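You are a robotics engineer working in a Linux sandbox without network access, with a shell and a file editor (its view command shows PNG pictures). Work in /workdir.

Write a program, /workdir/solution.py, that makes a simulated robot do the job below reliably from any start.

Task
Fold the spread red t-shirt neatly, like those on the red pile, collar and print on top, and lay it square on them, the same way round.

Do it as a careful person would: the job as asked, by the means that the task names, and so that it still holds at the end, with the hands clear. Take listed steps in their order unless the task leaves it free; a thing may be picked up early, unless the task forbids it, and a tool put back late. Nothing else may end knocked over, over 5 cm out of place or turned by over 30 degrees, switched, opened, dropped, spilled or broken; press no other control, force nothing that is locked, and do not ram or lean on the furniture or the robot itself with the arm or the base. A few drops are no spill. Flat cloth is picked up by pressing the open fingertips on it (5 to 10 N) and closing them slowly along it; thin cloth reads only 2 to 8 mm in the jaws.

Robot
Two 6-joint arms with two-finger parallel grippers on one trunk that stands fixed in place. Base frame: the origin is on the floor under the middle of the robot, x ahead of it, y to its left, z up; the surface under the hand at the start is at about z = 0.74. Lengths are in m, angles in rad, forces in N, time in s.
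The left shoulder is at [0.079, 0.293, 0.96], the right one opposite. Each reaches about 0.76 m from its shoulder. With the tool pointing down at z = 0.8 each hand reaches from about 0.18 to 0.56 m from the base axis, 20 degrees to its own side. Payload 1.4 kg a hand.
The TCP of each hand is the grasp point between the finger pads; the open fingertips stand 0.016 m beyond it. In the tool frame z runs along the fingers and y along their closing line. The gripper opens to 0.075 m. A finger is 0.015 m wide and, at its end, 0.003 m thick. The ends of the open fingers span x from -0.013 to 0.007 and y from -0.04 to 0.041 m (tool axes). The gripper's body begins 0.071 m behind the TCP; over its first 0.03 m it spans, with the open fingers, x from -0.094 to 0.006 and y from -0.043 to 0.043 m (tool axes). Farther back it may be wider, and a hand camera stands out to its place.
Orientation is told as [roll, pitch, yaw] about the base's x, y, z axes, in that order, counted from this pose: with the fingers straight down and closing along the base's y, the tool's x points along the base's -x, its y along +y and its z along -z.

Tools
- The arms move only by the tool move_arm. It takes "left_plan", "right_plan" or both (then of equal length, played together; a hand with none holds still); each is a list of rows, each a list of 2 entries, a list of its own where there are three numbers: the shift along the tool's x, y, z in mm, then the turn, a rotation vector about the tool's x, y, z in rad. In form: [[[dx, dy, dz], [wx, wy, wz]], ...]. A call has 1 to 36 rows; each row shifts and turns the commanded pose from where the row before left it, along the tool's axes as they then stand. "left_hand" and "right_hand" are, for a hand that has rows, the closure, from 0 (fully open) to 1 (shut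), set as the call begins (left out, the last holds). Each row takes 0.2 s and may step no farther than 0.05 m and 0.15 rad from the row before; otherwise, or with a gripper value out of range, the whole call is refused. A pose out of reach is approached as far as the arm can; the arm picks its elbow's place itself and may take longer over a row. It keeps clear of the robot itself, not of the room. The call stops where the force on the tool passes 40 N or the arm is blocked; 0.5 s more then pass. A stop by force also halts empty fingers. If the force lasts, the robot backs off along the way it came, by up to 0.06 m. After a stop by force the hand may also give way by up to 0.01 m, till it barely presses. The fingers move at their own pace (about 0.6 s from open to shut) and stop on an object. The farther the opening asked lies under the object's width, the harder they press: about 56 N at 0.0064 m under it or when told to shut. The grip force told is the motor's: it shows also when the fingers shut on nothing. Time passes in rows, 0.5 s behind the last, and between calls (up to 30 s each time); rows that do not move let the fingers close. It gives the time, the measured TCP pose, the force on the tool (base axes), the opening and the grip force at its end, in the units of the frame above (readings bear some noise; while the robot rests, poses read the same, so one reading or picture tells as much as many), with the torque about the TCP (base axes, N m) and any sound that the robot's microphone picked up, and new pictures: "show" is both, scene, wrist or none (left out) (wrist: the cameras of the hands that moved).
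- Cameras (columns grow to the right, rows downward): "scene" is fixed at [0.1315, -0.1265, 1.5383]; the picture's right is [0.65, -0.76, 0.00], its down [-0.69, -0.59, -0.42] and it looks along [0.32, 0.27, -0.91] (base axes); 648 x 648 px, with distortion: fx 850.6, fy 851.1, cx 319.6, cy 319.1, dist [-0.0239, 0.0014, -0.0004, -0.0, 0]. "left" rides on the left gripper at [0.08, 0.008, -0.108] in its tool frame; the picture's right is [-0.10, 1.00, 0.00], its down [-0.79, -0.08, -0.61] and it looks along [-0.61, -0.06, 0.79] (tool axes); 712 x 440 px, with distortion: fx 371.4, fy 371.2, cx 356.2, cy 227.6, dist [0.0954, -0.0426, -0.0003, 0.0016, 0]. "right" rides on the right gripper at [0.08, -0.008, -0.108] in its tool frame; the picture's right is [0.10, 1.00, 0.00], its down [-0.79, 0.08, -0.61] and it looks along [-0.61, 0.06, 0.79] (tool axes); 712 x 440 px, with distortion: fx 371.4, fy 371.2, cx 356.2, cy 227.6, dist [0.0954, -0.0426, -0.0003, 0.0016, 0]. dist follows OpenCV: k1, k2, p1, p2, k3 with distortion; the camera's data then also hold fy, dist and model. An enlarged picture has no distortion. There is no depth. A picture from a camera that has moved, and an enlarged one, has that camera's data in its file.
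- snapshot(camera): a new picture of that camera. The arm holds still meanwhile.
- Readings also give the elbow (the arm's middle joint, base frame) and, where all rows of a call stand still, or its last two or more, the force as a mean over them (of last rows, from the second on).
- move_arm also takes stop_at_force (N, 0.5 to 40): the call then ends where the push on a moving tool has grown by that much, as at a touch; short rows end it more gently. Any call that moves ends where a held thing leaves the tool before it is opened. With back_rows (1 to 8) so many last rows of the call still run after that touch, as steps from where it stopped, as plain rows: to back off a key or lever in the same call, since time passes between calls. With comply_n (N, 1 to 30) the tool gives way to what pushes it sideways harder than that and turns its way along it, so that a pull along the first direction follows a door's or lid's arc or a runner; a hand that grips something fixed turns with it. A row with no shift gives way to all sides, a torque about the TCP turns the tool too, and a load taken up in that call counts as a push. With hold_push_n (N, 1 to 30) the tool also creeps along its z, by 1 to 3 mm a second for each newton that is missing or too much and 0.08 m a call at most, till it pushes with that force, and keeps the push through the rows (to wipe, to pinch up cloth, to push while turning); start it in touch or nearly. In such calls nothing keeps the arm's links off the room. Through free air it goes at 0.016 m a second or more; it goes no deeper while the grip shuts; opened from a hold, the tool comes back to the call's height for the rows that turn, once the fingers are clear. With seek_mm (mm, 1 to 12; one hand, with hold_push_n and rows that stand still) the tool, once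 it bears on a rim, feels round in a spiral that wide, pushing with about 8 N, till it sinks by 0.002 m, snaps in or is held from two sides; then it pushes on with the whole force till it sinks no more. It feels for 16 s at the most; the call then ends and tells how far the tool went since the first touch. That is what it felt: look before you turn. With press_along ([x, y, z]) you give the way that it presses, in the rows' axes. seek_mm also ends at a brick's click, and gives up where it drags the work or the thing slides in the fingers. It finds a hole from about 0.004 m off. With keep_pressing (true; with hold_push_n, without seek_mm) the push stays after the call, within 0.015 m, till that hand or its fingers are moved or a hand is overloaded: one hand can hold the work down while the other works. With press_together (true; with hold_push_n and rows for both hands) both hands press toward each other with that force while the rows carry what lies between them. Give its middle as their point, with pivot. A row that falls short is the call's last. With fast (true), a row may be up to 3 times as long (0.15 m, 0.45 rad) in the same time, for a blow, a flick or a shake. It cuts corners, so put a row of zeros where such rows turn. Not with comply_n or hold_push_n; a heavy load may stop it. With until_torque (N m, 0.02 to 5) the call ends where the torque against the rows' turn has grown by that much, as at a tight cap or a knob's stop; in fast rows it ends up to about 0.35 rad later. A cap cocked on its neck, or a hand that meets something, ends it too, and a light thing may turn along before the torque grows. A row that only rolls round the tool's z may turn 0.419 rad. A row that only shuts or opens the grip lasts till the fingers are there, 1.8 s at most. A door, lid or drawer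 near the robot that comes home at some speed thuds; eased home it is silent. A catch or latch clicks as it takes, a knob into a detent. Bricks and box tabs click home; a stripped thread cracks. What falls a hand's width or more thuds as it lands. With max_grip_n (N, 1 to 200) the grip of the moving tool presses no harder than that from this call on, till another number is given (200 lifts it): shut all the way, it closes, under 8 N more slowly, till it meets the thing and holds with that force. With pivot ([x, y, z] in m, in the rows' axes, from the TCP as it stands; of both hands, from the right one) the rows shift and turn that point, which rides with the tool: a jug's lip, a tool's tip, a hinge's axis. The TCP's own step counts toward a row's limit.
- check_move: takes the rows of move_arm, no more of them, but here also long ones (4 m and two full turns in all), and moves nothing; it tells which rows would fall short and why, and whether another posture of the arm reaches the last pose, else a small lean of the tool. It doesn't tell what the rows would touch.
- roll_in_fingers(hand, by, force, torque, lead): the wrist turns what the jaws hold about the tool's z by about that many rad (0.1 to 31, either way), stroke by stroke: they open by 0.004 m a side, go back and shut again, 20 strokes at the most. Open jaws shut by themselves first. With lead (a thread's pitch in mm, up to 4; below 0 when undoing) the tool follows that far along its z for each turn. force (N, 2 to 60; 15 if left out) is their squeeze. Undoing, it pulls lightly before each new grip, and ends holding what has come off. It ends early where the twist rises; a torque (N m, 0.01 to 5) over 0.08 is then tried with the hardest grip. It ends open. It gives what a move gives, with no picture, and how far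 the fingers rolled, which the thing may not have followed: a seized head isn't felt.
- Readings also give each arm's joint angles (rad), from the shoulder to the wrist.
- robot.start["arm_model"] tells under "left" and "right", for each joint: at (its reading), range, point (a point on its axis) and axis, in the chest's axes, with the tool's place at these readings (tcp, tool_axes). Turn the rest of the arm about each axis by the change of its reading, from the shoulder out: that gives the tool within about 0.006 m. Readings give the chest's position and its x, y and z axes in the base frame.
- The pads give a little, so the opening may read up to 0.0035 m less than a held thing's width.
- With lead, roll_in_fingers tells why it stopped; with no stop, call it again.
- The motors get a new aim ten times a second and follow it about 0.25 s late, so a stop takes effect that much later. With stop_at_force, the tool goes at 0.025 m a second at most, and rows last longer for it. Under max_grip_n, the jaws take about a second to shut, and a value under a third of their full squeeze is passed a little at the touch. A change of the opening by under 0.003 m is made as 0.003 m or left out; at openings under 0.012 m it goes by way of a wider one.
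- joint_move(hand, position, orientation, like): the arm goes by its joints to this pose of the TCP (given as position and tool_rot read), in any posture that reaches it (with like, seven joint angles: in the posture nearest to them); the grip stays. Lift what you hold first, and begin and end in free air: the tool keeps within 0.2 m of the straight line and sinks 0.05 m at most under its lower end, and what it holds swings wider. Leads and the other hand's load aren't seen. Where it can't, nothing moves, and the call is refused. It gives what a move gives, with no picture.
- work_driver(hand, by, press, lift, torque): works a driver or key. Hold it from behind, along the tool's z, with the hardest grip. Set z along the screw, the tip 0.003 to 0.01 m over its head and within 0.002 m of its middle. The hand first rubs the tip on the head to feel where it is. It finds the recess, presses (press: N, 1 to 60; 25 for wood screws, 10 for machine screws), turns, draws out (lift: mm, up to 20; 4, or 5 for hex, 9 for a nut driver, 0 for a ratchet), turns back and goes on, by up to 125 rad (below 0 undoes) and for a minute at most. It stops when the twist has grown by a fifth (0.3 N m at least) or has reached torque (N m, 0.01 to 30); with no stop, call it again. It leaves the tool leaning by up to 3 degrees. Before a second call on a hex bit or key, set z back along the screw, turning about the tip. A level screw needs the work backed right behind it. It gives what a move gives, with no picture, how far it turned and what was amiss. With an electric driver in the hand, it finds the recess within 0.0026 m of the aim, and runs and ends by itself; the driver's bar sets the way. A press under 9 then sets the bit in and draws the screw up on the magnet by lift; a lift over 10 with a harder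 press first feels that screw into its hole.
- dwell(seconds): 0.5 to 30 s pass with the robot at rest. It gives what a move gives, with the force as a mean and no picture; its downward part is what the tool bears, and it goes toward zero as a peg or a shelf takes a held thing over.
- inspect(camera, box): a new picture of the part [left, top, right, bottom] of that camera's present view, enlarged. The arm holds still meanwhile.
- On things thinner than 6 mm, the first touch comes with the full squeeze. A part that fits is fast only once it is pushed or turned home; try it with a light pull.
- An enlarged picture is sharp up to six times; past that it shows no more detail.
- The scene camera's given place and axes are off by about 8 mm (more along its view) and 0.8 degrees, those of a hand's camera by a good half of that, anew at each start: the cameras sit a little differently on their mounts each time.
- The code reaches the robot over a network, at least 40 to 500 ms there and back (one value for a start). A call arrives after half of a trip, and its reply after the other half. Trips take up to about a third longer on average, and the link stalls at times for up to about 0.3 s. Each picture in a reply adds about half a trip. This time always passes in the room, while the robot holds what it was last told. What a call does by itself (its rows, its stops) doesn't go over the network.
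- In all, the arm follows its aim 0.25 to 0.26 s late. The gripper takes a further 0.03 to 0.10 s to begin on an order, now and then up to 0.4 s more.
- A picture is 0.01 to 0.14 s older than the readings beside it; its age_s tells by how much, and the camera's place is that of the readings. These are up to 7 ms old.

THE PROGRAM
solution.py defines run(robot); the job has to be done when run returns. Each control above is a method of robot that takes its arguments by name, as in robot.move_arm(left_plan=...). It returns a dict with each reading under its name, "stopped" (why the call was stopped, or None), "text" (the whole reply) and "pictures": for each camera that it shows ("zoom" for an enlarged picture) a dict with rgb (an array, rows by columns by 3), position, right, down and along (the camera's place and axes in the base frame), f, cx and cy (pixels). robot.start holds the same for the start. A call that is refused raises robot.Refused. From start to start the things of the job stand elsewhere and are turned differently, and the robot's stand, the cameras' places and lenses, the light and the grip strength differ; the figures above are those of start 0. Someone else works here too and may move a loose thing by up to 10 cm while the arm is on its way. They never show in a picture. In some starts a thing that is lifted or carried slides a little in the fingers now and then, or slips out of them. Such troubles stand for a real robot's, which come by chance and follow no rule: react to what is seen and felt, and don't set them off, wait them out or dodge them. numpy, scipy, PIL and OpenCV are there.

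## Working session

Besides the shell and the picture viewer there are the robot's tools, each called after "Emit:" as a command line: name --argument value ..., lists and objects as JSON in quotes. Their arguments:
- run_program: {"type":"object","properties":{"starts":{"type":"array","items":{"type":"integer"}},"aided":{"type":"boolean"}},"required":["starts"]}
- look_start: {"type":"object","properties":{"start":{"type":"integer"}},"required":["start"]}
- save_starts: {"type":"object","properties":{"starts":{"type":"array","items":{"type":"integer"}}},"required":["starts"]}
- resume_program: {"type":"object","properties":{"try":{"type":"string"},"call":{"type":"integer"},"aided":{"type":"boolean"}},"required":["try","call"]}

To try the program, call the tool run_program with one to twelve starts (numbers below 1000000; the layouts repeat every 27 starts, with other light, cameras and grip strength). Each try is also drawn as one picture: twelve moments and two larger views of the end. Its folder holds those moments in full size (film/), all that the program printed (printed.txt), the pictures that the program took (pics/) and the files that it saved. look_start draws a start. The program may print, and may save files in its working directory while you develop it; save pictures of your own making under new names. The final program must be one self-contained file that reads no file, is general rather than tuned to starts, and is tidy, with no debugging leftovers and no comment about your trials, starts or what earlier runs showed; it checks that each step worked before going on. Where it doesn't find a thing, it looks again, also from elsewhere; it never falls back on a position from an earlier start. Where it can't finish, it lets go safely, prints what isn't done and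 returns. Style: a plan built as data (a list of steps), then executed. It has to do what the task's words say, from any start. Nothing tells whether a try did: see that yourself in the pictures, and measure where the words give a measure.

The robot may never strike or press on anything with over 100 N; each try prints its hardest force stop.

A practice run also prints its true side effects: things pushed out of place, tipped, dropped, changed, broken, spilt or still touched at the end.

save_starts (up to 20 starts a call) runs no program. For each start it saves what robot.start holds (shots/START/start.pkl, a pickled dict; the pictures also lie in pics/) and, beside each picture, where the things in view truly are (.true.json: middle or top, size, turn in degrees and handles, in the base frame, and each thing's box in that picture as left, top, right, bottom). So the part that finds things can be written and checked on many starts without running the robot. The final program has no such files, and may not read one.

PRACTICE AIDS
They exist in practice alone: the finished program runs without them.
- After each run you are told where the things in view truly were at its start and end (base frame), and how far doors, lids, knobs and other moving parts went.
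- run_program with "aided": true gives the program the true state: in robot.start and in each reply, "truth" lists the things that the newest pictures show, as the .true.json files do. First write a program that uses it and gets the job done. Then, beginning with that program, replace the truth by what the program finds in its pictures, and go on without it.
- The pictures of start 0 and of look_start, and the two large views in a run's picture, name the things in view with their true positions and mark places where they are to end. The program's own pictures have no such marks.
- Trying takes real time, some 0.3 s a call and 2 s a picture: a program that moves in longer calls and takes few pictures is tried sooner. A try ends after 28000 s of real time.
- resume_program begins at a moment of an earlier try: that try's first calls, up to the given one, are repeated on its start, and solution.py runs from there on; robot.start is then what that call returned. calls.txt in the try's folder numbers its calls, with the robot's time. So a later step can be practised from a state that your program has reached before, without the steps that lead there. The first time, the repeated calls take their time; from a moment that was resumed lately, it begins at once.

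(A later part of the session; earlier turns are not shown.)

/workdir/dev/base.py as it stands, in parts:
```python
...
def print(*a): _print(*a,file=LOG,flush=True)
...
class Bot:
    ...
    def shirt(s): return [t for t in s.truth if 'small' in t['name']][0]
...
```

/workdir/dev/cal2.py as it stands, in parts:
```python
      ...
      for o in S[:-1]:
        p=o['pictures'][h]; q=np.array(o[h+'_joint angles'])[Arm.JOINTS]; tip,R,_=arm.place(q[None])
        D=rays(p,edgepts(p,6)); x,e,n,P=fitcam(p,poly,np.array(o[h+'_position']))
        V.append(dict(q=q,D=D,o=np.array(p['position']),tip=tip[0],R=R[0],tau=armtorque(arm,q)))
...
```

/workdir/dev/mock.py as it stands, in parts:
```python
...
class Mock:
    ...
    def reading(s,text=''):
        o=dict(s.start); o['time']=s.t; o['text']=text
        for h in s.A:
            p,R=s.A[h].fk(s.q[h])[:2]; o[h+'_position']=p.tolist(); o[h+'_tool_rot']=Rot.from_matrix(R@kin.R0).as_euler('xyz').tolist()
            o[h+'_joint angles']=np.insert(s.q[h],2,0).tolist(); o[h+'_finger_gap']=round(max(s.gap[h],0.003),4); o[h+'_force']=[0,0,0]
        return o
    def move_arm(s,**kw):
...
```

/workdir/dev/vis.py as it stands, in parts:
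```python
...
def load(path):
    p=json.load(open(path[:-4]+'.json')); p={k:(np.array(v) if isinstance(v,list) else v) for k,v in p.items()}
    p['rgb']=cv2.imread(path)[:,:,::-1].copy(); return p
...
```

```bash
cd /workdir && mkdir -p src && cat > src/a_motion.py <<'EOF'
import numpy as np
import cv2
from scipy.ndimage import map_coordinates
from scipy.spatial.transform import Rotation

HANDS = ("left", "right")
TABLE_Z = 0.74
MAX_GAP = 0.075
TIP = np.array([-0.003, 0.0, 0.016])        # middle of the fingertips, in tool axes
DOWN = np.diag([-1.0, 1.0, -1.0])           # tool axes with the fingers straight down
PLATE_FRONT, PLATE_LOW, PLATE_TOP = 0.165, 0.80, 0.868   # the plate that carries the arms
LAG = np.tile([0.003, 0.010, 0.007, 0.004, 0.005, 0.004], 2)   # by which friction holds each joint back

# Balls that cover an arm: link (upper arm, forearm, wrist, hand), centre in its axes, radius.
BALLS = [(0, .13, 0, 0, .04), (0, .26, 0, 0, .055),
         (1, .077, 0, .02, .037), (1, .14, 0, .035, .04), (1, .2, 0, 0, .035),
         (2, .005, 0, 0, .048), (2, .04, 0, -.08, .03), (2, .071, 0, -.075, .037),
         (2, .046, 0, -.006, .03),
         (3, -.046, 0, -.152, .035), (3, -.046, 0, -.115, .032),
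         (3, -.08, .032, -.084, .02), (3, -.08, -.032, -.084, .02),
         (3, -.008, .028, -.08, .018), (3, -.008, -.028, -.08, .018),
         (3, .085, 0, -.108, .02), (3, .035, 0, -.12, .01),
         (3, 0, .025, -.04, .014), (3, 0, -.025, -.04, .014), (3, 0, 0, 0, .015)]
RADII = np.array([ball[4] for ball in BALLS])
BULKY = slice(0, 17)                        # all but the fingers


class Failure(Exception):
    """A step could not be done."""


def turn(vector):
    return Rotation.from_rotvec(vector).as_matrix()


def turn_vector(matrix):
    return Rotation.from_matrix(matrix).as_rotvec()


def wrap(angle):
    return (angle + np.pi) % (2 * np.pi) - np.pi


def unit(angle):
    return np.array([np.cos(angle), np.sin(angle)])


def spin(angle):
    return np.array([unit(angle), unit(angle + np.pi / 2)]).T


def attitude(R):
    """Yaw of the closing line, its slope (lean), and the tool's tilt about it."""
    return np.stack([np.arctan2(-R[..., 0, 1], R[..., 1, 1]),
                     np.arcsin(np.clip(R[..., 2, 1], -1, 1)),
                     np.arctan2(-R[..., 2, 0], -R[..., 2, 2])], -1)


# ---------------------------------------------------------------- moving the arms

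class Goal:
    """Where the fingertips are wanted, in which attitude, and how much each part matters."""

    def __init__(self, place, z, yaw=0.0, lean=0.0, tilt=0.0, care=(1.0, 1.0, 1.0), firm=1.0):
        self.tip = np.array([place[0], place[1], z], float)
        self.angles = np.array([yaw, lean, tilt], float)
        self.care = np.array(care, float)
        self.firm = firm


class Arm:
    """Forward kinematics of one arm, for many postures at once."""

    JOINTS = [0, 1, 3, 4, 5, 6]

    def __init__(self, model, chest):
        self.at, self.range, point, axis = (np.array(model[key], float)[self.JOINTS]
                                            for key in ("at", "range", "point", "axis"))
        self.point = point + chest
        axis /= np.linalg.norm(axis, axis=1)[:, None]
        self.cross = np.array([np.cross(np.eye(3), a) for a in axis])
        self.tcp = np.array(model["tcp"]) + chest
        self.axes = Rotation.from_matrix(np.array(model["tool_axes"]).T).as_matrix()
        self.offset = np.zeros(6)           # what the true joint angles have over their readings
        p, pitch = self.point, axis[3]
        frames = []
        for origin, x in ((p[1], p[2] - p[1]), (p[2], p[3] - p[2]),
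                          (p[3], axis[4] * np.sign(axis[4] @ (p[4] - p[3])))):
            x = x / np.linalg.norm(x)
            frames.append((origin, np.c_[x, pitch, np.cross(x, pitch)]))
        frames.append((self.tcp, self.axes))
        self.balls = np.array([frames[b[0]][0] + frames[b[0]][1] @ b[1:4] for b in BALLS])
        self.ball_joint = np.array([(1, 2, 3, 5)[b[0]] for b in BALLS])

    def place(self, postures):
        """Fingertips, tool axes and ball centres for each row of joint angles."""
        n = len(postures)
        R, t = np.tile(np.eye(3), (n, 1, 1)), np.zeros((n, 3))
        balls = np.empty((n, len(BALLS), 3))
        for i, K in enumerate(self.cross):
            a = (postures[:, i] - self.at[i])[:, None, None]
            Q = np.eye(3) + np.sin(a) * K + (1 - np.cos(a)) * (K @ K)
            t = t + np.einsum("nij,nj->ni", R, self.point[i] - Q @ self.point[i])
            R = R @ Q
            mine = self.ball_joint == i
            balls[:, mine] = np.einsum("nij,kj->nki", R, self.balls[mine]) + t[:, None]
        return R @ (self.tcp + self.axes @ TIP) + t, R @ self.axes, balls

    def pose(self, joints):
        tip, R, _ = self.place(joints[None])
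        return tip[0], R[0]


class Planner:
    """Finds postures of both arms that meet their goals and keep clear of everything else."""

    def __init__(self, start):
        chest = np.array(start["chest position"])
        self.arms = {h: Arm(start["arm_model"][h], chest) for h in HANDS}
        self.obstacles = []                 # boxes as (middle, half size)

    @staticmethod
    def joints(q, hand):
        return q[..., :6] if hand == "left" else q[..., 6:]

    def pose(self, q, hand):
        """Where the fingertips truly are at these readings, and the tool's axes."""
        arm = self.arms[hand]
        return arm.pose(self.joints(q, hand) + arm.offset)

    def _misfit(self, q, goals, before, stay):
        parts, balls = [stay * (q - before)], []
        for hand, arm in self.arms.items():
            joints = self.joints(q, hand)
            tip, R, centres = arm.place(joints + arm.offset)
            balls.append(centres)
            goal = goals.get(hand)
            if goal is None:
                parts.append(300 * (joints - self.joints(before, hand)))
                continue
            parts += [400 * goal.firm * (tip - goal.tip), goal.care * wrap(attitude(R) - goal.angles)]
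            slack = np.minimum(joints - arm.range[:, 0], arm.range[:, 1] - joints)
            parts.append(40 * np.minimum(slack - 0.1, 0))
            parts.append(10 * np.minimum(joints[:, 2:3] - 0.62, 0))
            x, z = centres[:, 2:, 0], centres[:, 2:, 2]
            off = np.stack([x - PLATE_FRONT, np.maximum(z - PLATE_TOP, PLATE_LOW - z)], -1)
            parts.append(200 * np.minimum(self._outside(off) - RADII[2:] - 0.015, 0))
            parts.append(200 * np.minimum(centres[:, BULKY, 2] - RADII[BULKY] - TABLE_Z - 0.02, 0))
            for middle, half in self.obstacles:
                off = np.abs(centres[:, BULKY] - middle) - half
                parts.append(200 * np.minimum(self._outside(off) - RADII[BULKY] - 0.012, 0))
        apart = np.linalg.norm(balls[0][:, :, None] - balls[1][:, None], axis=-1)
        apart = apart - RADII[:, None] - RADII[None]
        parts.append(200 * np.minimum(apart.min(axis=2) - 0.035, 0))
        return np.hstack(parts)

    @staticmethod
    def _outside(off):
        return np.linalg.norm(np.maximum(off, 0), axis=-1) + np.minimum(off.max(axis=-1), 0)

    def solve(self, goals, before, stay=0.3):
        """The twelve joint angles, near those before, that fit the goals best."""
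        q, damping = before.copy(), 1.0
        for _ in range(60):
            r = self._misfit(np.vstack([q, q + 1e-5 * np.eye(12)]), goals, before, stay)
            J = (r[1:] - r[0]).T / 1e-5
            tries = damping * np.array([0.03, 0.3, 3.0, 30.0, 300.0, 3000.0])
            steps = np.array([np.linalg.solve(J.T @ J + d * np.eye(12), -J.T @ r[0]) for d in tries])
            steps *= np.minimum(1, 0.3 / (np.abs(steps).max(axis=1, keepdims=True) + 1e-12))
            costs = (self._misfit(q + steps, goals, before, stay) ** 2).sum(axis=1)
            best = costs.argmin()
            if costs[best] > r[0] @ r[0] - 1e-5:
                break
            q, damping = q + steps[best], float(np.clip(tries[best], 0.1, 1e3))
        return q

    def route(self, waypoints, q, stride):
        """Postures along straight lines through the waypoints (each a goal for the same hands)."""
        postures, last = [], None
        for goals in waypoints:
            here = {h: self.pose(q, h) for h in goals}
            begin = {h: last[h].angles if last else attitude(here[h][1]) for h in goals}
            count = max(max(np.linalg.norm(g.tip - here[h][0]) / stride,
                            abs(g.angles[0] - begin[h][0]) / 0.3,
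                            np.linalg.norm(g.angles[1:] - begin[h][1:]) / 0.14) for h, g in goals.items())
            count = max(1, int(np.ceil(count - 0.05)))
            for i in range(1, count + 1):
                s = i / count
                between = {h: Goal((1 - s) * here[h][0] + s * g.tip, (1 - s) * here[h][0][2] + s * g.tip[2],
                                   *(begin[h] + s * (g.angles - begin[h])), care=g.care, firm=g.firm)
                           for h, g in goals.items()}
                q = self.solve(between, q, stay=0.3 if i < count else 0.1)
                postures.append(q)
            last = goals
        return postures


class Body:
    """Moves the real arms along planned routes and keeps the latest readings."""

    def __init__(self, robot):
        self.robot = robot
        self.reading = robot.start
        self.planner = Planner(robot.start)
        self.way = np.zeros(12)             # the way that each joint moved last
        self.aim = {h: self.commanded(self.posture(), h) for h in HANDS}

    def posture(self):
        return np.concatenate([np.array(self.reading[h + "_joint angles"])[Arm.JOINTS] for h in HANDS])

    def commanded(self, q, hand):
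        """The TCP and tool axes that the robot reckons for these joint angles."""
        tip, R = self.planner.arms[hand].pose(self.planner.joints(q, hand))
        return tip - R @ TIP, R

    def pose(self, hand):
        return self.planner.pose(self.posture(), hand)

    def tip(self, hand):
        return self.pose(hand)[0]

    def gap(self, hand):
        return self.reading[hand + "_finger_gap"]

    def here(self, hand, shift=(0, 0), rise=0.0, **options):
        """A goal at, or near, where the hand is now."""
        tip, R = self.pose(hand)
        return Goal(tip[:2] + shift, tip[2] + rise, *attitude(R), **options)

    def send(self, rows, gaps=None, **options):
        """One call of move_arm. Tells whether it ran to its end."""
        for hand, gap in (gaps or {}).items():
            options[hand + "_hand"] = float(np.clip(1 - gap / MAX_GAP, 0, 1))
        self.reading = self.robot.move_arm(**{h + "_plan": r for h, r in rows.items()}, **options)
        done = not self.reading["stopped"] and "out of reach" not in self.reading["text"]
        for hand in rows:
            if done and "hold_push_n" in options:
                (p, R), now = self.aim[hand], self.commanded(self.posture(), hand)[0]
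                self.aim[hand] = p + R[:, 2] * ((now - p) @ R[:, 2] + 0.003), R
            else:
                self.aim[hand] = self.commanded(self.posture() + LAG * self.way, hand)
        return done

    def wait(self, hands, count=1, **options):
        return self.send({h: [[[0, 0, 0], [0, 0, 0]]] * count for h in hands}, **options)

    def play(self, poses, show="none", **options):
        """Commands equally long lists of (TCP, axes), one for each moving hand."""
        rows, ends = {h: [] for h in poses}, []
        now = {h: self.aim[h] for h in poses}
        for step in zip(*poses.values()):
            step = dict(zip(poses, step))
            shift = {h: p - now[h][0] for h, (p, R) in step.items()}
            twist = {h: turn_vector(now[h][1].T @ R) for h, (p, R) in step.items()}
            count = int(max(max(np.linalg.norm(shift[h]) / 0.049, np.linalg.norm(twist[h]) / 0.148)
                            for h in step)) + 1
            for i in range(count):
                ends.append({})
                for h in step:
                    p, R = now[h]
                    rows[h].append([(1000 * (R @ turn(twist[h] * i / count)).T @ shift[h] / count).tolist(),
                                    (twist[h] / count).tolist()])
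                    ends[-1][h] = p + shift[h] * (i + 1) / count, R @ turn(twist[h] * (i + 1) / count)
            now = step
        for i in range(0, len(ends), 36):
            self.aim.update(ends[i:i + 36][-1])
            if not self.send({h: r[i:i + 36] for h, r in rows.items()},
                             show=show if i + 36 >= len(ends) else "none", **options):
                return False
        return True

    def move(self, waypoints, stride=0.045, **options):
        """Goes through the waypoints, leading each joint by its lag. Tells whether it got through."""
        if isinstance(waypoints, dict):
            waypoints = [waypoints]
        last, poses = self.posture(), {h: [] for h in waypoints[0]}
        for q in self.planner.route(waypoints, last, stride):
            self.way = np.clip(self.way + (q - last) / 0.004, -1, 1)
            last = q
            for hand in poses:
                poses[hand].append(self.commanded(q + LAG * self.way, hand))
        return self.play(poses, **options)

    def shove(self, waypoints, stride, **options):
        """Like move, for hands that bear on something: what the command is ahead of them stays."""
        first = self.posture()
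        postures = self.planner.route(waypoints, first, stride)
        poses = {}
        for hand in waypoints[0]:
            (p0, R0), (p, R) = self.commanded(first, hand), self.aim[hand]
            poses[hand] = [(pi + p - p0, R @ R0.T @ Ri) for pi, Ri in (self.commanded(q, hand) for q in postures)]
        return self.play(poses, **options)

    def settle(self, goals, within=0.003, **options):
        """Makes up for what the soft joints leave short of these goals. Tells what is left."""
        for tried in range(3):
            error = max(np.linalg.norm(g.tip - self.tip(h)) for h, g in goals.items())
            if error < within * (1 + tried / 2) or tried == 2:
                return error
            self.move(goals, **options)
EOF
cat > src/b_vision.py <<'EOF'


# ---------------------------------------------------------------- shapes

# Half of the spread shirt's outline, as (along, across) from the middle of the hem.
HALF_OUTLINE = np.array([(0, .182), (.29, .182), (.275, .219), (.375, .278), (.452, .148),
                         (.485, .066), (.498, .057), (.487, .03), (.484, 0)])
SHOULDER = 0.47                             # from the hem to where a side fold meets the shoulder
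OPEN = 1.0                                  # stands for a fold line that is not there yet


def outline_distances():
    """A map of the signed distance to the spread shirt's outline, in steps of 1 mm."""
    corners = np.vstack([HALF_OUTLINE, HALF_OUTLINE[-2::-1] * [1, -1]]) + [0.2, 0.45]
    inside = cv2.fillPoly(np.zeros((900, 900), np.uint8), [np.int32(corners[:, ::-1] * 1000)], 1)
    depth = [cv2.distanceTransform(m, cv2.DIST_L2, cv2.DIST_MASK_PRECISE) for m in (1 - inside, inside)]
    return cv2.GaussianBlur(depth[0] - depth[1], (0, 0), 1.0) / 1000


OUTLINE = outline_distances()


class Shape:
    """Something flat that lies on the table: place, heading and sizes in one vector, and its heights."""

    def __init__(self, values, heights):
        self.values = np.array(values, float)
        self.heights = heights

    @property
    def heading(self):
        return self.values[2]

    @property
    def sizes(self):
        return self.values[3:]

    def at(self, along, across=0.0):
        return self.values[:2] + spin(self.heading) @ [along, across]

    def own(self, points):
        return (points - self.values[:2]) @ spin(self.heading)

    def changed(self, values):
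        return type(self)(values, self.heights)

    def moved(self, middle, heading):
        """The same shape with its middle and heading as given."""
        return self.changed([*(middle - self.MIDDLE * unit(heading)), heading, *self.sizes])

    @property
    def middle(self):
        return self.at(self.MIDDLE)


class Shirt(Shape):
    """The shirt at full length. Sizes: its left and its right fold line, each at hem and shoulder."""

    MIDDLE = 0.255

    def edge(self, side, along):
        """How far from the centre line that side is folded."""
        hem, shoulder = self.sizes[:2] if side > 0 else self.sizes[2:]
        return hem + (shoulder - hem) * along / SHOULDER

    def distance(self, points):
        along, across = self.own(points).T
        spread = map_coordinates(OUTLINE, [along * 1000 + 200, across * 1000 + 450], order=1, mode="nearest")
        return np.max([spread, across - self.edge(1, along), -across - self.edge(-1, along)], axis=0)

    def spread(self):
        return np.where(self.sizes < OPEN / 2, 0.01, 0.0)


class Packet(Shape):
    """A folded shirt or a pile of them, headed toward the collar. Sizes: length and width."""

    MIDDLE = 0.0
    ROUNDING = 0.01

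    def distance(self, points):
        off = np.abs(self.own(points)) - self.sizes / 2 + self.ROUNDING
        return np.linalg.norm(np.maximum(off, 0), axis=1) + np.minimum(off.max(axis=1), 0) - self.ROUNDING

    def spread(self):
        return np.full(2, 0.015)


# ---------------------------------------------------------------- seeing

CELL = 0.005
GRID = np.stack(np.meshgrid(np.arange(-0.1, 1.1, CELL), np.arange(-1.0, 0.8, CELL), indexing="ij"), -1)


def fit(misfit, guess, spread, weight, scales=(0.02, 0.008, 0.004, 0.003)):
    """Robust least squares: the values, each within about its spread of the guess, of least misfit."""
    free = np.diag(spread)[spread > 0]
    x = np.zeros(len(free))
    for scale in scales:
        for _ in range(3):
            r = misfit(guess + x @ free)
            J = np.array([misfit(guess + x @ free + 0.01 * step) - r for step in free]).T / 0.01
            w = weight * scale ** 2 / (scale ** 2 + r ** 2) ** 2
            x -= np.linalg.solve(J.T @ (w[:, None] * J) + np.eye(len(x)), J.T @ (w * r) + x)
    return guess + x @ free


class View:
    """One picture: where it shows red cloth and bare table, and the sight lines along their border."""

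    def __init__(self, eyes, name, picture, q):
        self.eyes, self.name, self.q = eyes, name, q
        self.told = np.array(picture["position"]), np.array([picture[k] for k in ("right", "down", "along")]).T
        self.lens = np.array([[picture["f"], 0, picture["cx"]],
                              [0, picture.get("fy", picture["f"]), picture["cy"]], [0, 0, 1]])
        self.distortion = np.array(picture.get("dist", np.zeros(5)), float)
        colour = cv2.GaussianBlur(np.float32(picture["rgb"]), (0, 0), 1.0)
        red, green = colour[..., 0], colour[..., 1]
        cloth = cv2.morphologyEx(np.uint8((red - green) / (red + 8) > 0.36), cv2.MORPH_OPEN, np.ones((3, 3)))
        borders = [c for c in cv2.findContours(cloth, cv2.RETR_EXTERNAL, cv2.CHAIN_APPROX_NONE)[0] if len(c) > 60]
        filled = cv2.drawContours(np.zeros_like(cloth), borders, -1, 1, cv2.FILLED)
        free = self._clear_of_arms(cloth.shape)
        bright = green > 0.5 * np.percentile(green[cloth == 0], 80)
        table = np.uint8(bright & (filled == 0) & free)
        self.kind = np.float32(filled & free) - table
        self.printed = np.float32(bright & (filled > cloth) & free)
        beside_table = cv2.dilate(cv2.erode(table, np.ones((3, 3))), np.ones((9, 9))) & free
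        beside_table[:2] = beside_table[-2:] = beside_table[:, :2] = beside_table[:, -2:] = 0
        pixels = np.vstack([c[:, 0] for c in borders] + [np.zeros((1, 2), int)])
        pixels = pixels[beside_table[pixels[:, 1], pixels[:, 0]] > 0][::5]
        self.lines = np.ones((len(pixels), 3))
        if len(pixels):
            self.lines[:, :2] = cv2.undistortPoints(np.float64(pixels[:, None]), self.lens, self.distortion)[:, 0]

    def _clear_of_arms(self, size):
        free = np.ones(size, np.uint8)
        for hand, arm in self.eyes.planner.arms.items():
            if hand != self.name:
                balls = arm.place((Planner.joints(self.q, hand) + arm.offset)[None])[2][0]
                pixels, depths = self.project(balls)
                for pixel, depth, radius in zip(pixels, depths, RADII):
                    if depth > 0.05 and np.abs(pixel).max() < 2000:
                        cv2.circle(free, np.int32(pixel).tolist(), int(self.lens[0, 0] * (radius + 0.025) / depth), 0, -1)
        return free > 0

    def camera(self, errors=None):
        """The camera's true place and axes, given the errors of its mount and of its arm's joints."""
        errors = self.eyes.errors[self.name] if errors is None else errors
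        place, axes = self.told
        if self.name == "scene":
            return place + errors[:3], turn(errors[3:6]) @ axes
        joints = Planner.joints(self.q, self.name)
        tips, (told, true), _ = self.eyes.planner.arms[self.name].place(np.array([joints, joints + errors[6:]]))
        return tips[1] + true @ (told.T @ (place - tips[0]) + errors[:3]), true @ turn(errors[3:6]) @ told.T @ axes

    def project(self, points):
        place, axes = self.camera()
        x, y, depth = np.moveaxis((points - place) @ axes, -1, 0)
        x, y = x / np.maximum(depth, 1e-3), y / np.maximum(depth, 1e-3)
        r2 = np.minimum(x * x + y * y, 1.6)
        gain = 1 + self.distortion[0] * r2 + self.distortion[1] * r2 ** 2
        return np.stack([x * gain, y * gain], -1) * self.lens.diagonal()[:2] + self.lens[:2, 2], depth

    def from_above(self, image, z):
        """What the image holds for each cell of the grid, taken to lie at that height."""
        pixels = np.float32(np.clip(self.project(np.dstack([GRID, np.full(GRID.shape[:2], z)]))[0], -9999, 9999))
        return cv2.remap(image, pixels[..., 0], pixels[..., 1], cv2.INTER_NEAREST)

    def border(self, heights, errors=None):
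        """Where the border's sight lines cross each of these heights."""
        place, axes = self.camera(errors)
        lines = self.lines @ axes.T
        slope = lines[:, :2] / np.minimum(lines[:, 2:], -0.05)
        return np.array([place[:2] + slope * (z - place[2]) for z in heights])


def clearance(shape, border):
    """By how much each sight line passes the shape; below zero where it cuts into it."""
    return shape.distance(border.reshape(-1, 2)).reshape(border.shape[:2]).min(axis=0)


class Eyes:
    """Calibrates the three cameras and both arms, and finds shapes in their pictures."""

    # Place and turn of a camera on its mount; for a hand also the offsets of its arm's joints.
    SCENE_SPREAD = np.array([0.009] * 3 + [0.012] * 3)
    HAND_SPREAD = np.array([0.004] * 3 + [0.006] * 3 + [0.01, 0.025, 0.03, 0.05, 0.05, 0.08])

    def __init__(self, body):
        self.body, self.planner = body, body.planner
        self.errors = {"scene": np.zeros(6), "left": np.zeros(12), "right": np.zeros(12)}

    def views(self):
        """The pictures that came with the latest reading."""
        return [View(self, name, picture, self.body.posture())
                for name, picture in self.body.reading["pictures"].items()]

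    def search(self, views, expected, reach, swing, others=()):
        """The shape at the place and heading, this near to the expected, that covers the red best."""
        seen = np.sign(sum(v.from_above(v.kind, np.mean(expected.heights)) * (2 if v.name == "scene" else 1)
                           for v in views))
        for other in others:
            seen[other.distance(GRID.reshape(-1, 2)).reshape(seen.shape) < 0.025] = 0
        half = 70
        patch = (np.stack(np.indices((2 * half + 1,) * 2), -1).reshape(-1, 2) - half) * CELL
        middles = GRID[half:-half, half:-half]
        best = (-np.inf, None)
        for heading in expected.heading + np.arange(-swing, swing + 0.01, 0.08):
            distance = expected.moved(np.zeros(2), heading).distance(patch).reshape(2 * half + 1, -1)
            score = cv2.matchTemplate(seen, np.float32(np.where(distance < 0, 1, -1.0 * (distance < 0.02))), cv2.TM_CCORR)
            away = np.linalg.norm(middles - expected.middle, axis=-1)
            score = np.where(away < reach, score - 50 * away, -np.inf)
            cell = np.unravel_index(score.argmax(), score.shape)
            best = max(best, (score[cell], expected.moved(middles[cell], heading)), key=lambda pair: pair[0])
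        return best[1]

    def border(self, views, shape, others=(), within=0.05):
        """The border lines that may belong to the shape, and how much each one counts."""
        borders, weights = [], []
        for view in views:
            border = view.border(shape.heights)
            near = np.abs(clearance(shape, border))
            mine = near < within
            for other in others:
                mine &= near < np.abs(clearance(other, view.border(other.heights)))
            place = view.camera()[0]
            slant = np.linalg.norm(border[0] - place[:2], axis=1) / (place[2] - TABLE_Z)
            borders.append(border[:, mine])
            weights.append(((0.3 if view.name == "scene" else 0.1) / (1 + slant ** 4))[mine])
        return np.concatenate(borders, axis=1), np.concatenate(weights)

    def refine(self, views, shape, others=(), spread=None):
        """The shape fitted to the borders in the pictures, and the share of them that it meets."""
        border, weights = self.border(views, shape, others)
        if weights.sum() < 3:
            return shape, 0.0
        spread = np.r_[0.03, 0.03, 0.1, shape.spread()] if spread is None else spread
        shape = shape.changed(fit(lambda v: clearance(shape.changed(v), border), shape.values, spread, weights))
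        return shape, weights @ (np.abs(clearance(shape, border)) < 0.008) / weights.sum()

    def calibrate(self, views, shirt, others):
        """Finds the errors of cameras and joints with which all views of the spread shirt agree."""
        parts = {"scene": slice(3, 9), "left": slice(9, 21), "right": slice(21, 33)}
        spread = np.r_[0.05, 0.05, 0.1, self.SCENE_SPREAD, self.HAND_SPREAD, self.HAND_SPREAD]
        mine, weights = [], []
        for view in views:
            border = view.border(shirt.heights)
            near = np.abs(clearance(shirt, border))
            keep = (near < 0.08) & (np.linalg.norm(border[0] - view.camera()[0][:2], axis=1) < 0.65)
            for other in others:
                keep &= near < np.abs(clearance(other, view.border(other.heights)))
            mine.append(keep)
            weights.append(np.full(keep.sum(), 0.3 if view.name == "scene" else 0.1))
        borders = {}

        def misfits(values):
            moved = shirt.changed([*values[:3], *shirt.sizes])
            for i, view in enumerate(views):
                errors = values[parts[view.name]]
                key = (i, errors.tobytes())
                if key not in borders:
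                    borders[key] = view.border(shirt.heights, errors)[:, mine[i]]
                yield clearance(moved, borders[key])

        values = fit(lambda v: np.concatenate(list(misfits(v))), np.r_[shirt.values[:3], np.zeros(30)],
                     spread, np.concatenate(weights), scales=(0.04, 0.02, 0.008, 0.004))
        self.errors = {name: values[part] for name, part in parts.items()}
        for hand, arm in self.planner.arms.items():
            arm.offset = self.errors[hand][6:]
        worst = max(np.median(np.abs(m)) for m in misfits(values) if len(m) > 20)
        return shirt.changed([*values[:3], *shirt.sizes]), worst
EOF
cat > dev/t_cal.py <<'EOF'
import pickle,time,sys
exec(open('src/a_motion.py').read()+open('src/b_vision.py').read())
np.set_printoptions(precision=4,suppress=True,linewidth=200)
class R: pass
for s in (2,29,56):
  for sub in ([0,1,2,3,4,5,6,7,8],[2,3,5,8],[3,5,8],[1,4,5,8]):
    S=pickle.load(open(f'runs/014_start{s}/shots.pkl','rb')); r=R(); r.start=pickle.load(open('shots/2/start.pkl','rb'))
    b=Body(r); E=Eyes(b); t0=time.process_time(); V=[]
    for o in S: b.reading=o; V.append(E.views())
    t1=time.process_time()
    sh=E.search(V[-1],Shirt([0.22,0,0,OPEN,OPEN,OPEN,OPEN],(0.742,)),0.4,0.8); t2=time.process_time()
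    pile=Packet([0.33,-0.46,0,0.244,0.215],(0.745,0.775))
    sh2,w=E.calibrate(sum((V[i] for i in sub),V[-1]),sh,[pile]); t3=time.process_time()
    res=[np.median(np.abs(clearance(sh2,v.border(sh2.heights))))*1e3 for vv in V for v in vv]
    print(s,sub,sh.values[:3],sh2.values[:3],round(w,4),'t',np.round([t1-t0,t2-t1,t3-t2],2))
    print('   ',np.round(res,1)); print('   ',np.degrees(E.errors['left'][6:]).round(1),np.degrees(E.errors['right'][6:]).round(1))
print('true',(0.231,-0.004,np.arctan2(0.029,0.483)))
EOF
OMP_NUM_THREADS=1 python3 dev/t_cal.py
```

```text
2 [0, 1, 2, 3, 4, 5, 6, 7, 8] [ 0.2258 -0.0104  0.08  ] [ 0.2304 -0.0013  0.0753] 0.0029 t [0.14 0.1  0.93]
    [2.  2.1 1.  1.1 1.6 1.9 1.3 0.9 1.8 1.4 3.5 2.2 1.7 2.9 2.2 2.4 0.6 1.3 2.6 1.2 0.4]
    [-0.6  1.  -0.1  1.7  0.8 -5.9] [ 0.3 -0.8  1.  -2.1 -0.8  1.4]
2 [2, 3, 5, 8] [ 0.2258 -0.0104  0.08  ] [ 0.2284 -0.0022  0.0744] 0.0022 t [0.12 0.1  0.4 ]
    [2.2 2.4 2.8 2.2 1.  2.2 1.2 1.5 5.3 3.3 3.6 2.2 2.9 4.1 5.8 2.3 0.8 0.8 2.2 1.4 0.4]
    [-0.3  0.7 -0.3  2.2  0.7 -5.5] [ 0.1 -1.1  0.4 -1.1 -1.2  1.2]
2 [3, 5, 8] [ 0.2258 -0.0104  0.08  ] [ 0.2305 -0.0033  0.0729] 0.002 t [0.12 0.1  0.31]
    [2.1 3.7 2.8 2.  1.3 3.5 0.9 1.3 5.8 4.5 3.5 2.  3.  3.6 4.8 2.7 1.  0.8 1.9 2.7 0.4]
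    [-0.4  0.6  0.   1.6  0.5 -5.5] [-0.  -0.9  0.4 -1.3 -1.1  1. ]
2 [1, 4, 5, 8] [ 0.2258 -0.0104  0.08  ] [ 0.2269 -0.0032  0.0715] 0.0026 t [0.12 0.1  0.41]
    [3.2 3.6 0.7 1.2 2.2 2.4 4.  1.2 1.5 1.5 4.8 2.6 1.7 4.3 4.3 4.1 0.8 0.3 3.1 2.5 0.4]
    [-0.2  1.1 -0.2  1.8  0.6 -5.7] [ 0.1 -0.8  0.1 -0.8 -0.6  1.4]
29 [0, 1, 2, 3, 4, 5, 6, 7, 8] [ 0.2308 -0.0204  0.08  ] [0.2297 0.     0.0726] 0.0033 t [0.12 0.09 0.92]
    [2.2 1.8 0.7 2.8 1.8 1.7 1.4 0.6 1.9 1.5 4.4 1.9 2.  3.3 2.7 1.7 0.9 1.1 2.3 1.  1.4]
    [-0.6  0.9  0.1  1.6  1.1 -6. ] [ 0.3 -0.7  0.9 -2.2 -0.9  2. ]
29 [2, 3, 5, 8] [ 0.2308 -0.0204  0.08  ] [ 0.2283 -0.0004  0.0705] 0.0022 t [0.09 0.06 0.4 ]
    [2.  2.1 2.  5.2 1.1 2.3 1.7 0.7 3.2 3.1 2.7 1.9 3.8 3.2 6.2 3.  1.  0.8 2.1 2.  1.4]
    [-0.2  0.3 -0.1  2.2  1.1 -5.7] [ 0.2 -0.6  0.4 -1.5 -1.2  2. ]
29 [3, 5, 8] [ 0.2308 -0.0204  0.08  ] [ 0.23   -0.0009  0.0679] 0.0023 t [0.1  0.06 0.3 ]
    [2.5 3.6 1.2 5.  1.8 3.3 1.3 0.6 3.4 3.1 2.8 2.3 3.7 4.4 6.3 3.1 1.2 1.  2.  2.4 1.4]
    [-0.2  0.2  0.2  1.7  0.9 -5.8] [-0.  -0.3  0.2 -1.6 -1.3  1.8]
29 [1, 4, 5, 8] [ 0.2308 -0.0204  0.08  ] [ 0.2279 -0.0021  0.0698] 0.0033 t [0.09 0.07 0.39]
    [1.7 2.1 0.6 3.3 2.  2.6 2.5 1.5 1.7 1.2 3.4 2.7 3.1 5.  5.  3.5 1.1 1.  1.5 1.8 1.4]
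    [-0.2  0.9 -0.2  1.9  1.  -5.5] [ 0.1 -0.4  0.  -1.3 -0.9  1.9]
56 [0, 1, 2, 3, 4, 5, 6, 7, 8] [ 0.2308 -0.0204  0.08  ] [ 0.23   -0.0008  0.076 ] 0.004 t [0.09 0.06 0.86]
    [2.5 0.9 0.8 1.4 1.8 1.8 1.1 1.5 1.8 1.5 3.2 1.5 2.5 4.  2.7 2.3 1.1 2.  1.6 0.9 1.2]
    [-0.7  1.2 -0.1  1.6  1.  -5.7] [ 0.5 -0.3  1.  -2.5 -0.9  2.1]
56 [2, 3, 5, 8] [ 0.2308 -0.0204  0.08  ] [ 0.2271 -0.0032  0.0762] 0.0022 t [0.1  0.08 0.41]
    [1.6 1.3 1.1 1.8 1.4 1.7 1.4 1.1 2.6 5.3 3.4 2.2 3.7 4.7 5.2 1.9 1.1 1.6 1.5 1.2 1.2]
    [-0.3  0.9 -0.1  1.9  0.8 -5. ] [ 0.4 -0.4  0.8 -1.9 -1.   2.1]
56 [3, 5, 8] [ 0.2308 -0.0204  0.08  ] [ 0.2291 -0.0036  0.0741] 0.0021 t [0.09 0.06 0.31]
    [1.8 2.1 0.6 2.1 2.2 2.9 1.2 0.9 2.6 4.1 3.7 2.1 3.8 4.8 3.9 2.9 1.  1.9 1.3 2.  1.2]
    [-0.2  0.8  0.1  1.6  0.9 -4.9] [ 0.2  0.   0.4 -1.9 -1.   1.9]
56 [1, 4, 5, 8] [ 0.2308 -0.0204  0.08  ] [ 0.2288 -0.0028  0.075 ] 0.0022 t [0.09 0.06 0.4 ]
    [1.8 2.3 0.6 1.  2.  3.2 1.2 2.7 2.  1.2 3.4 2.2 3.7 5.4 3.7 3.9 0.9 0.7 1.4 2.3 1.2]
    [-0.1  1.2 -0.1  1.4  1.  -5.1] [ 0.4  0.1  0.2 -1.8 -0.9  2.1]
true (0.231, -0.004, np.float64(0.05996941435293758))
```

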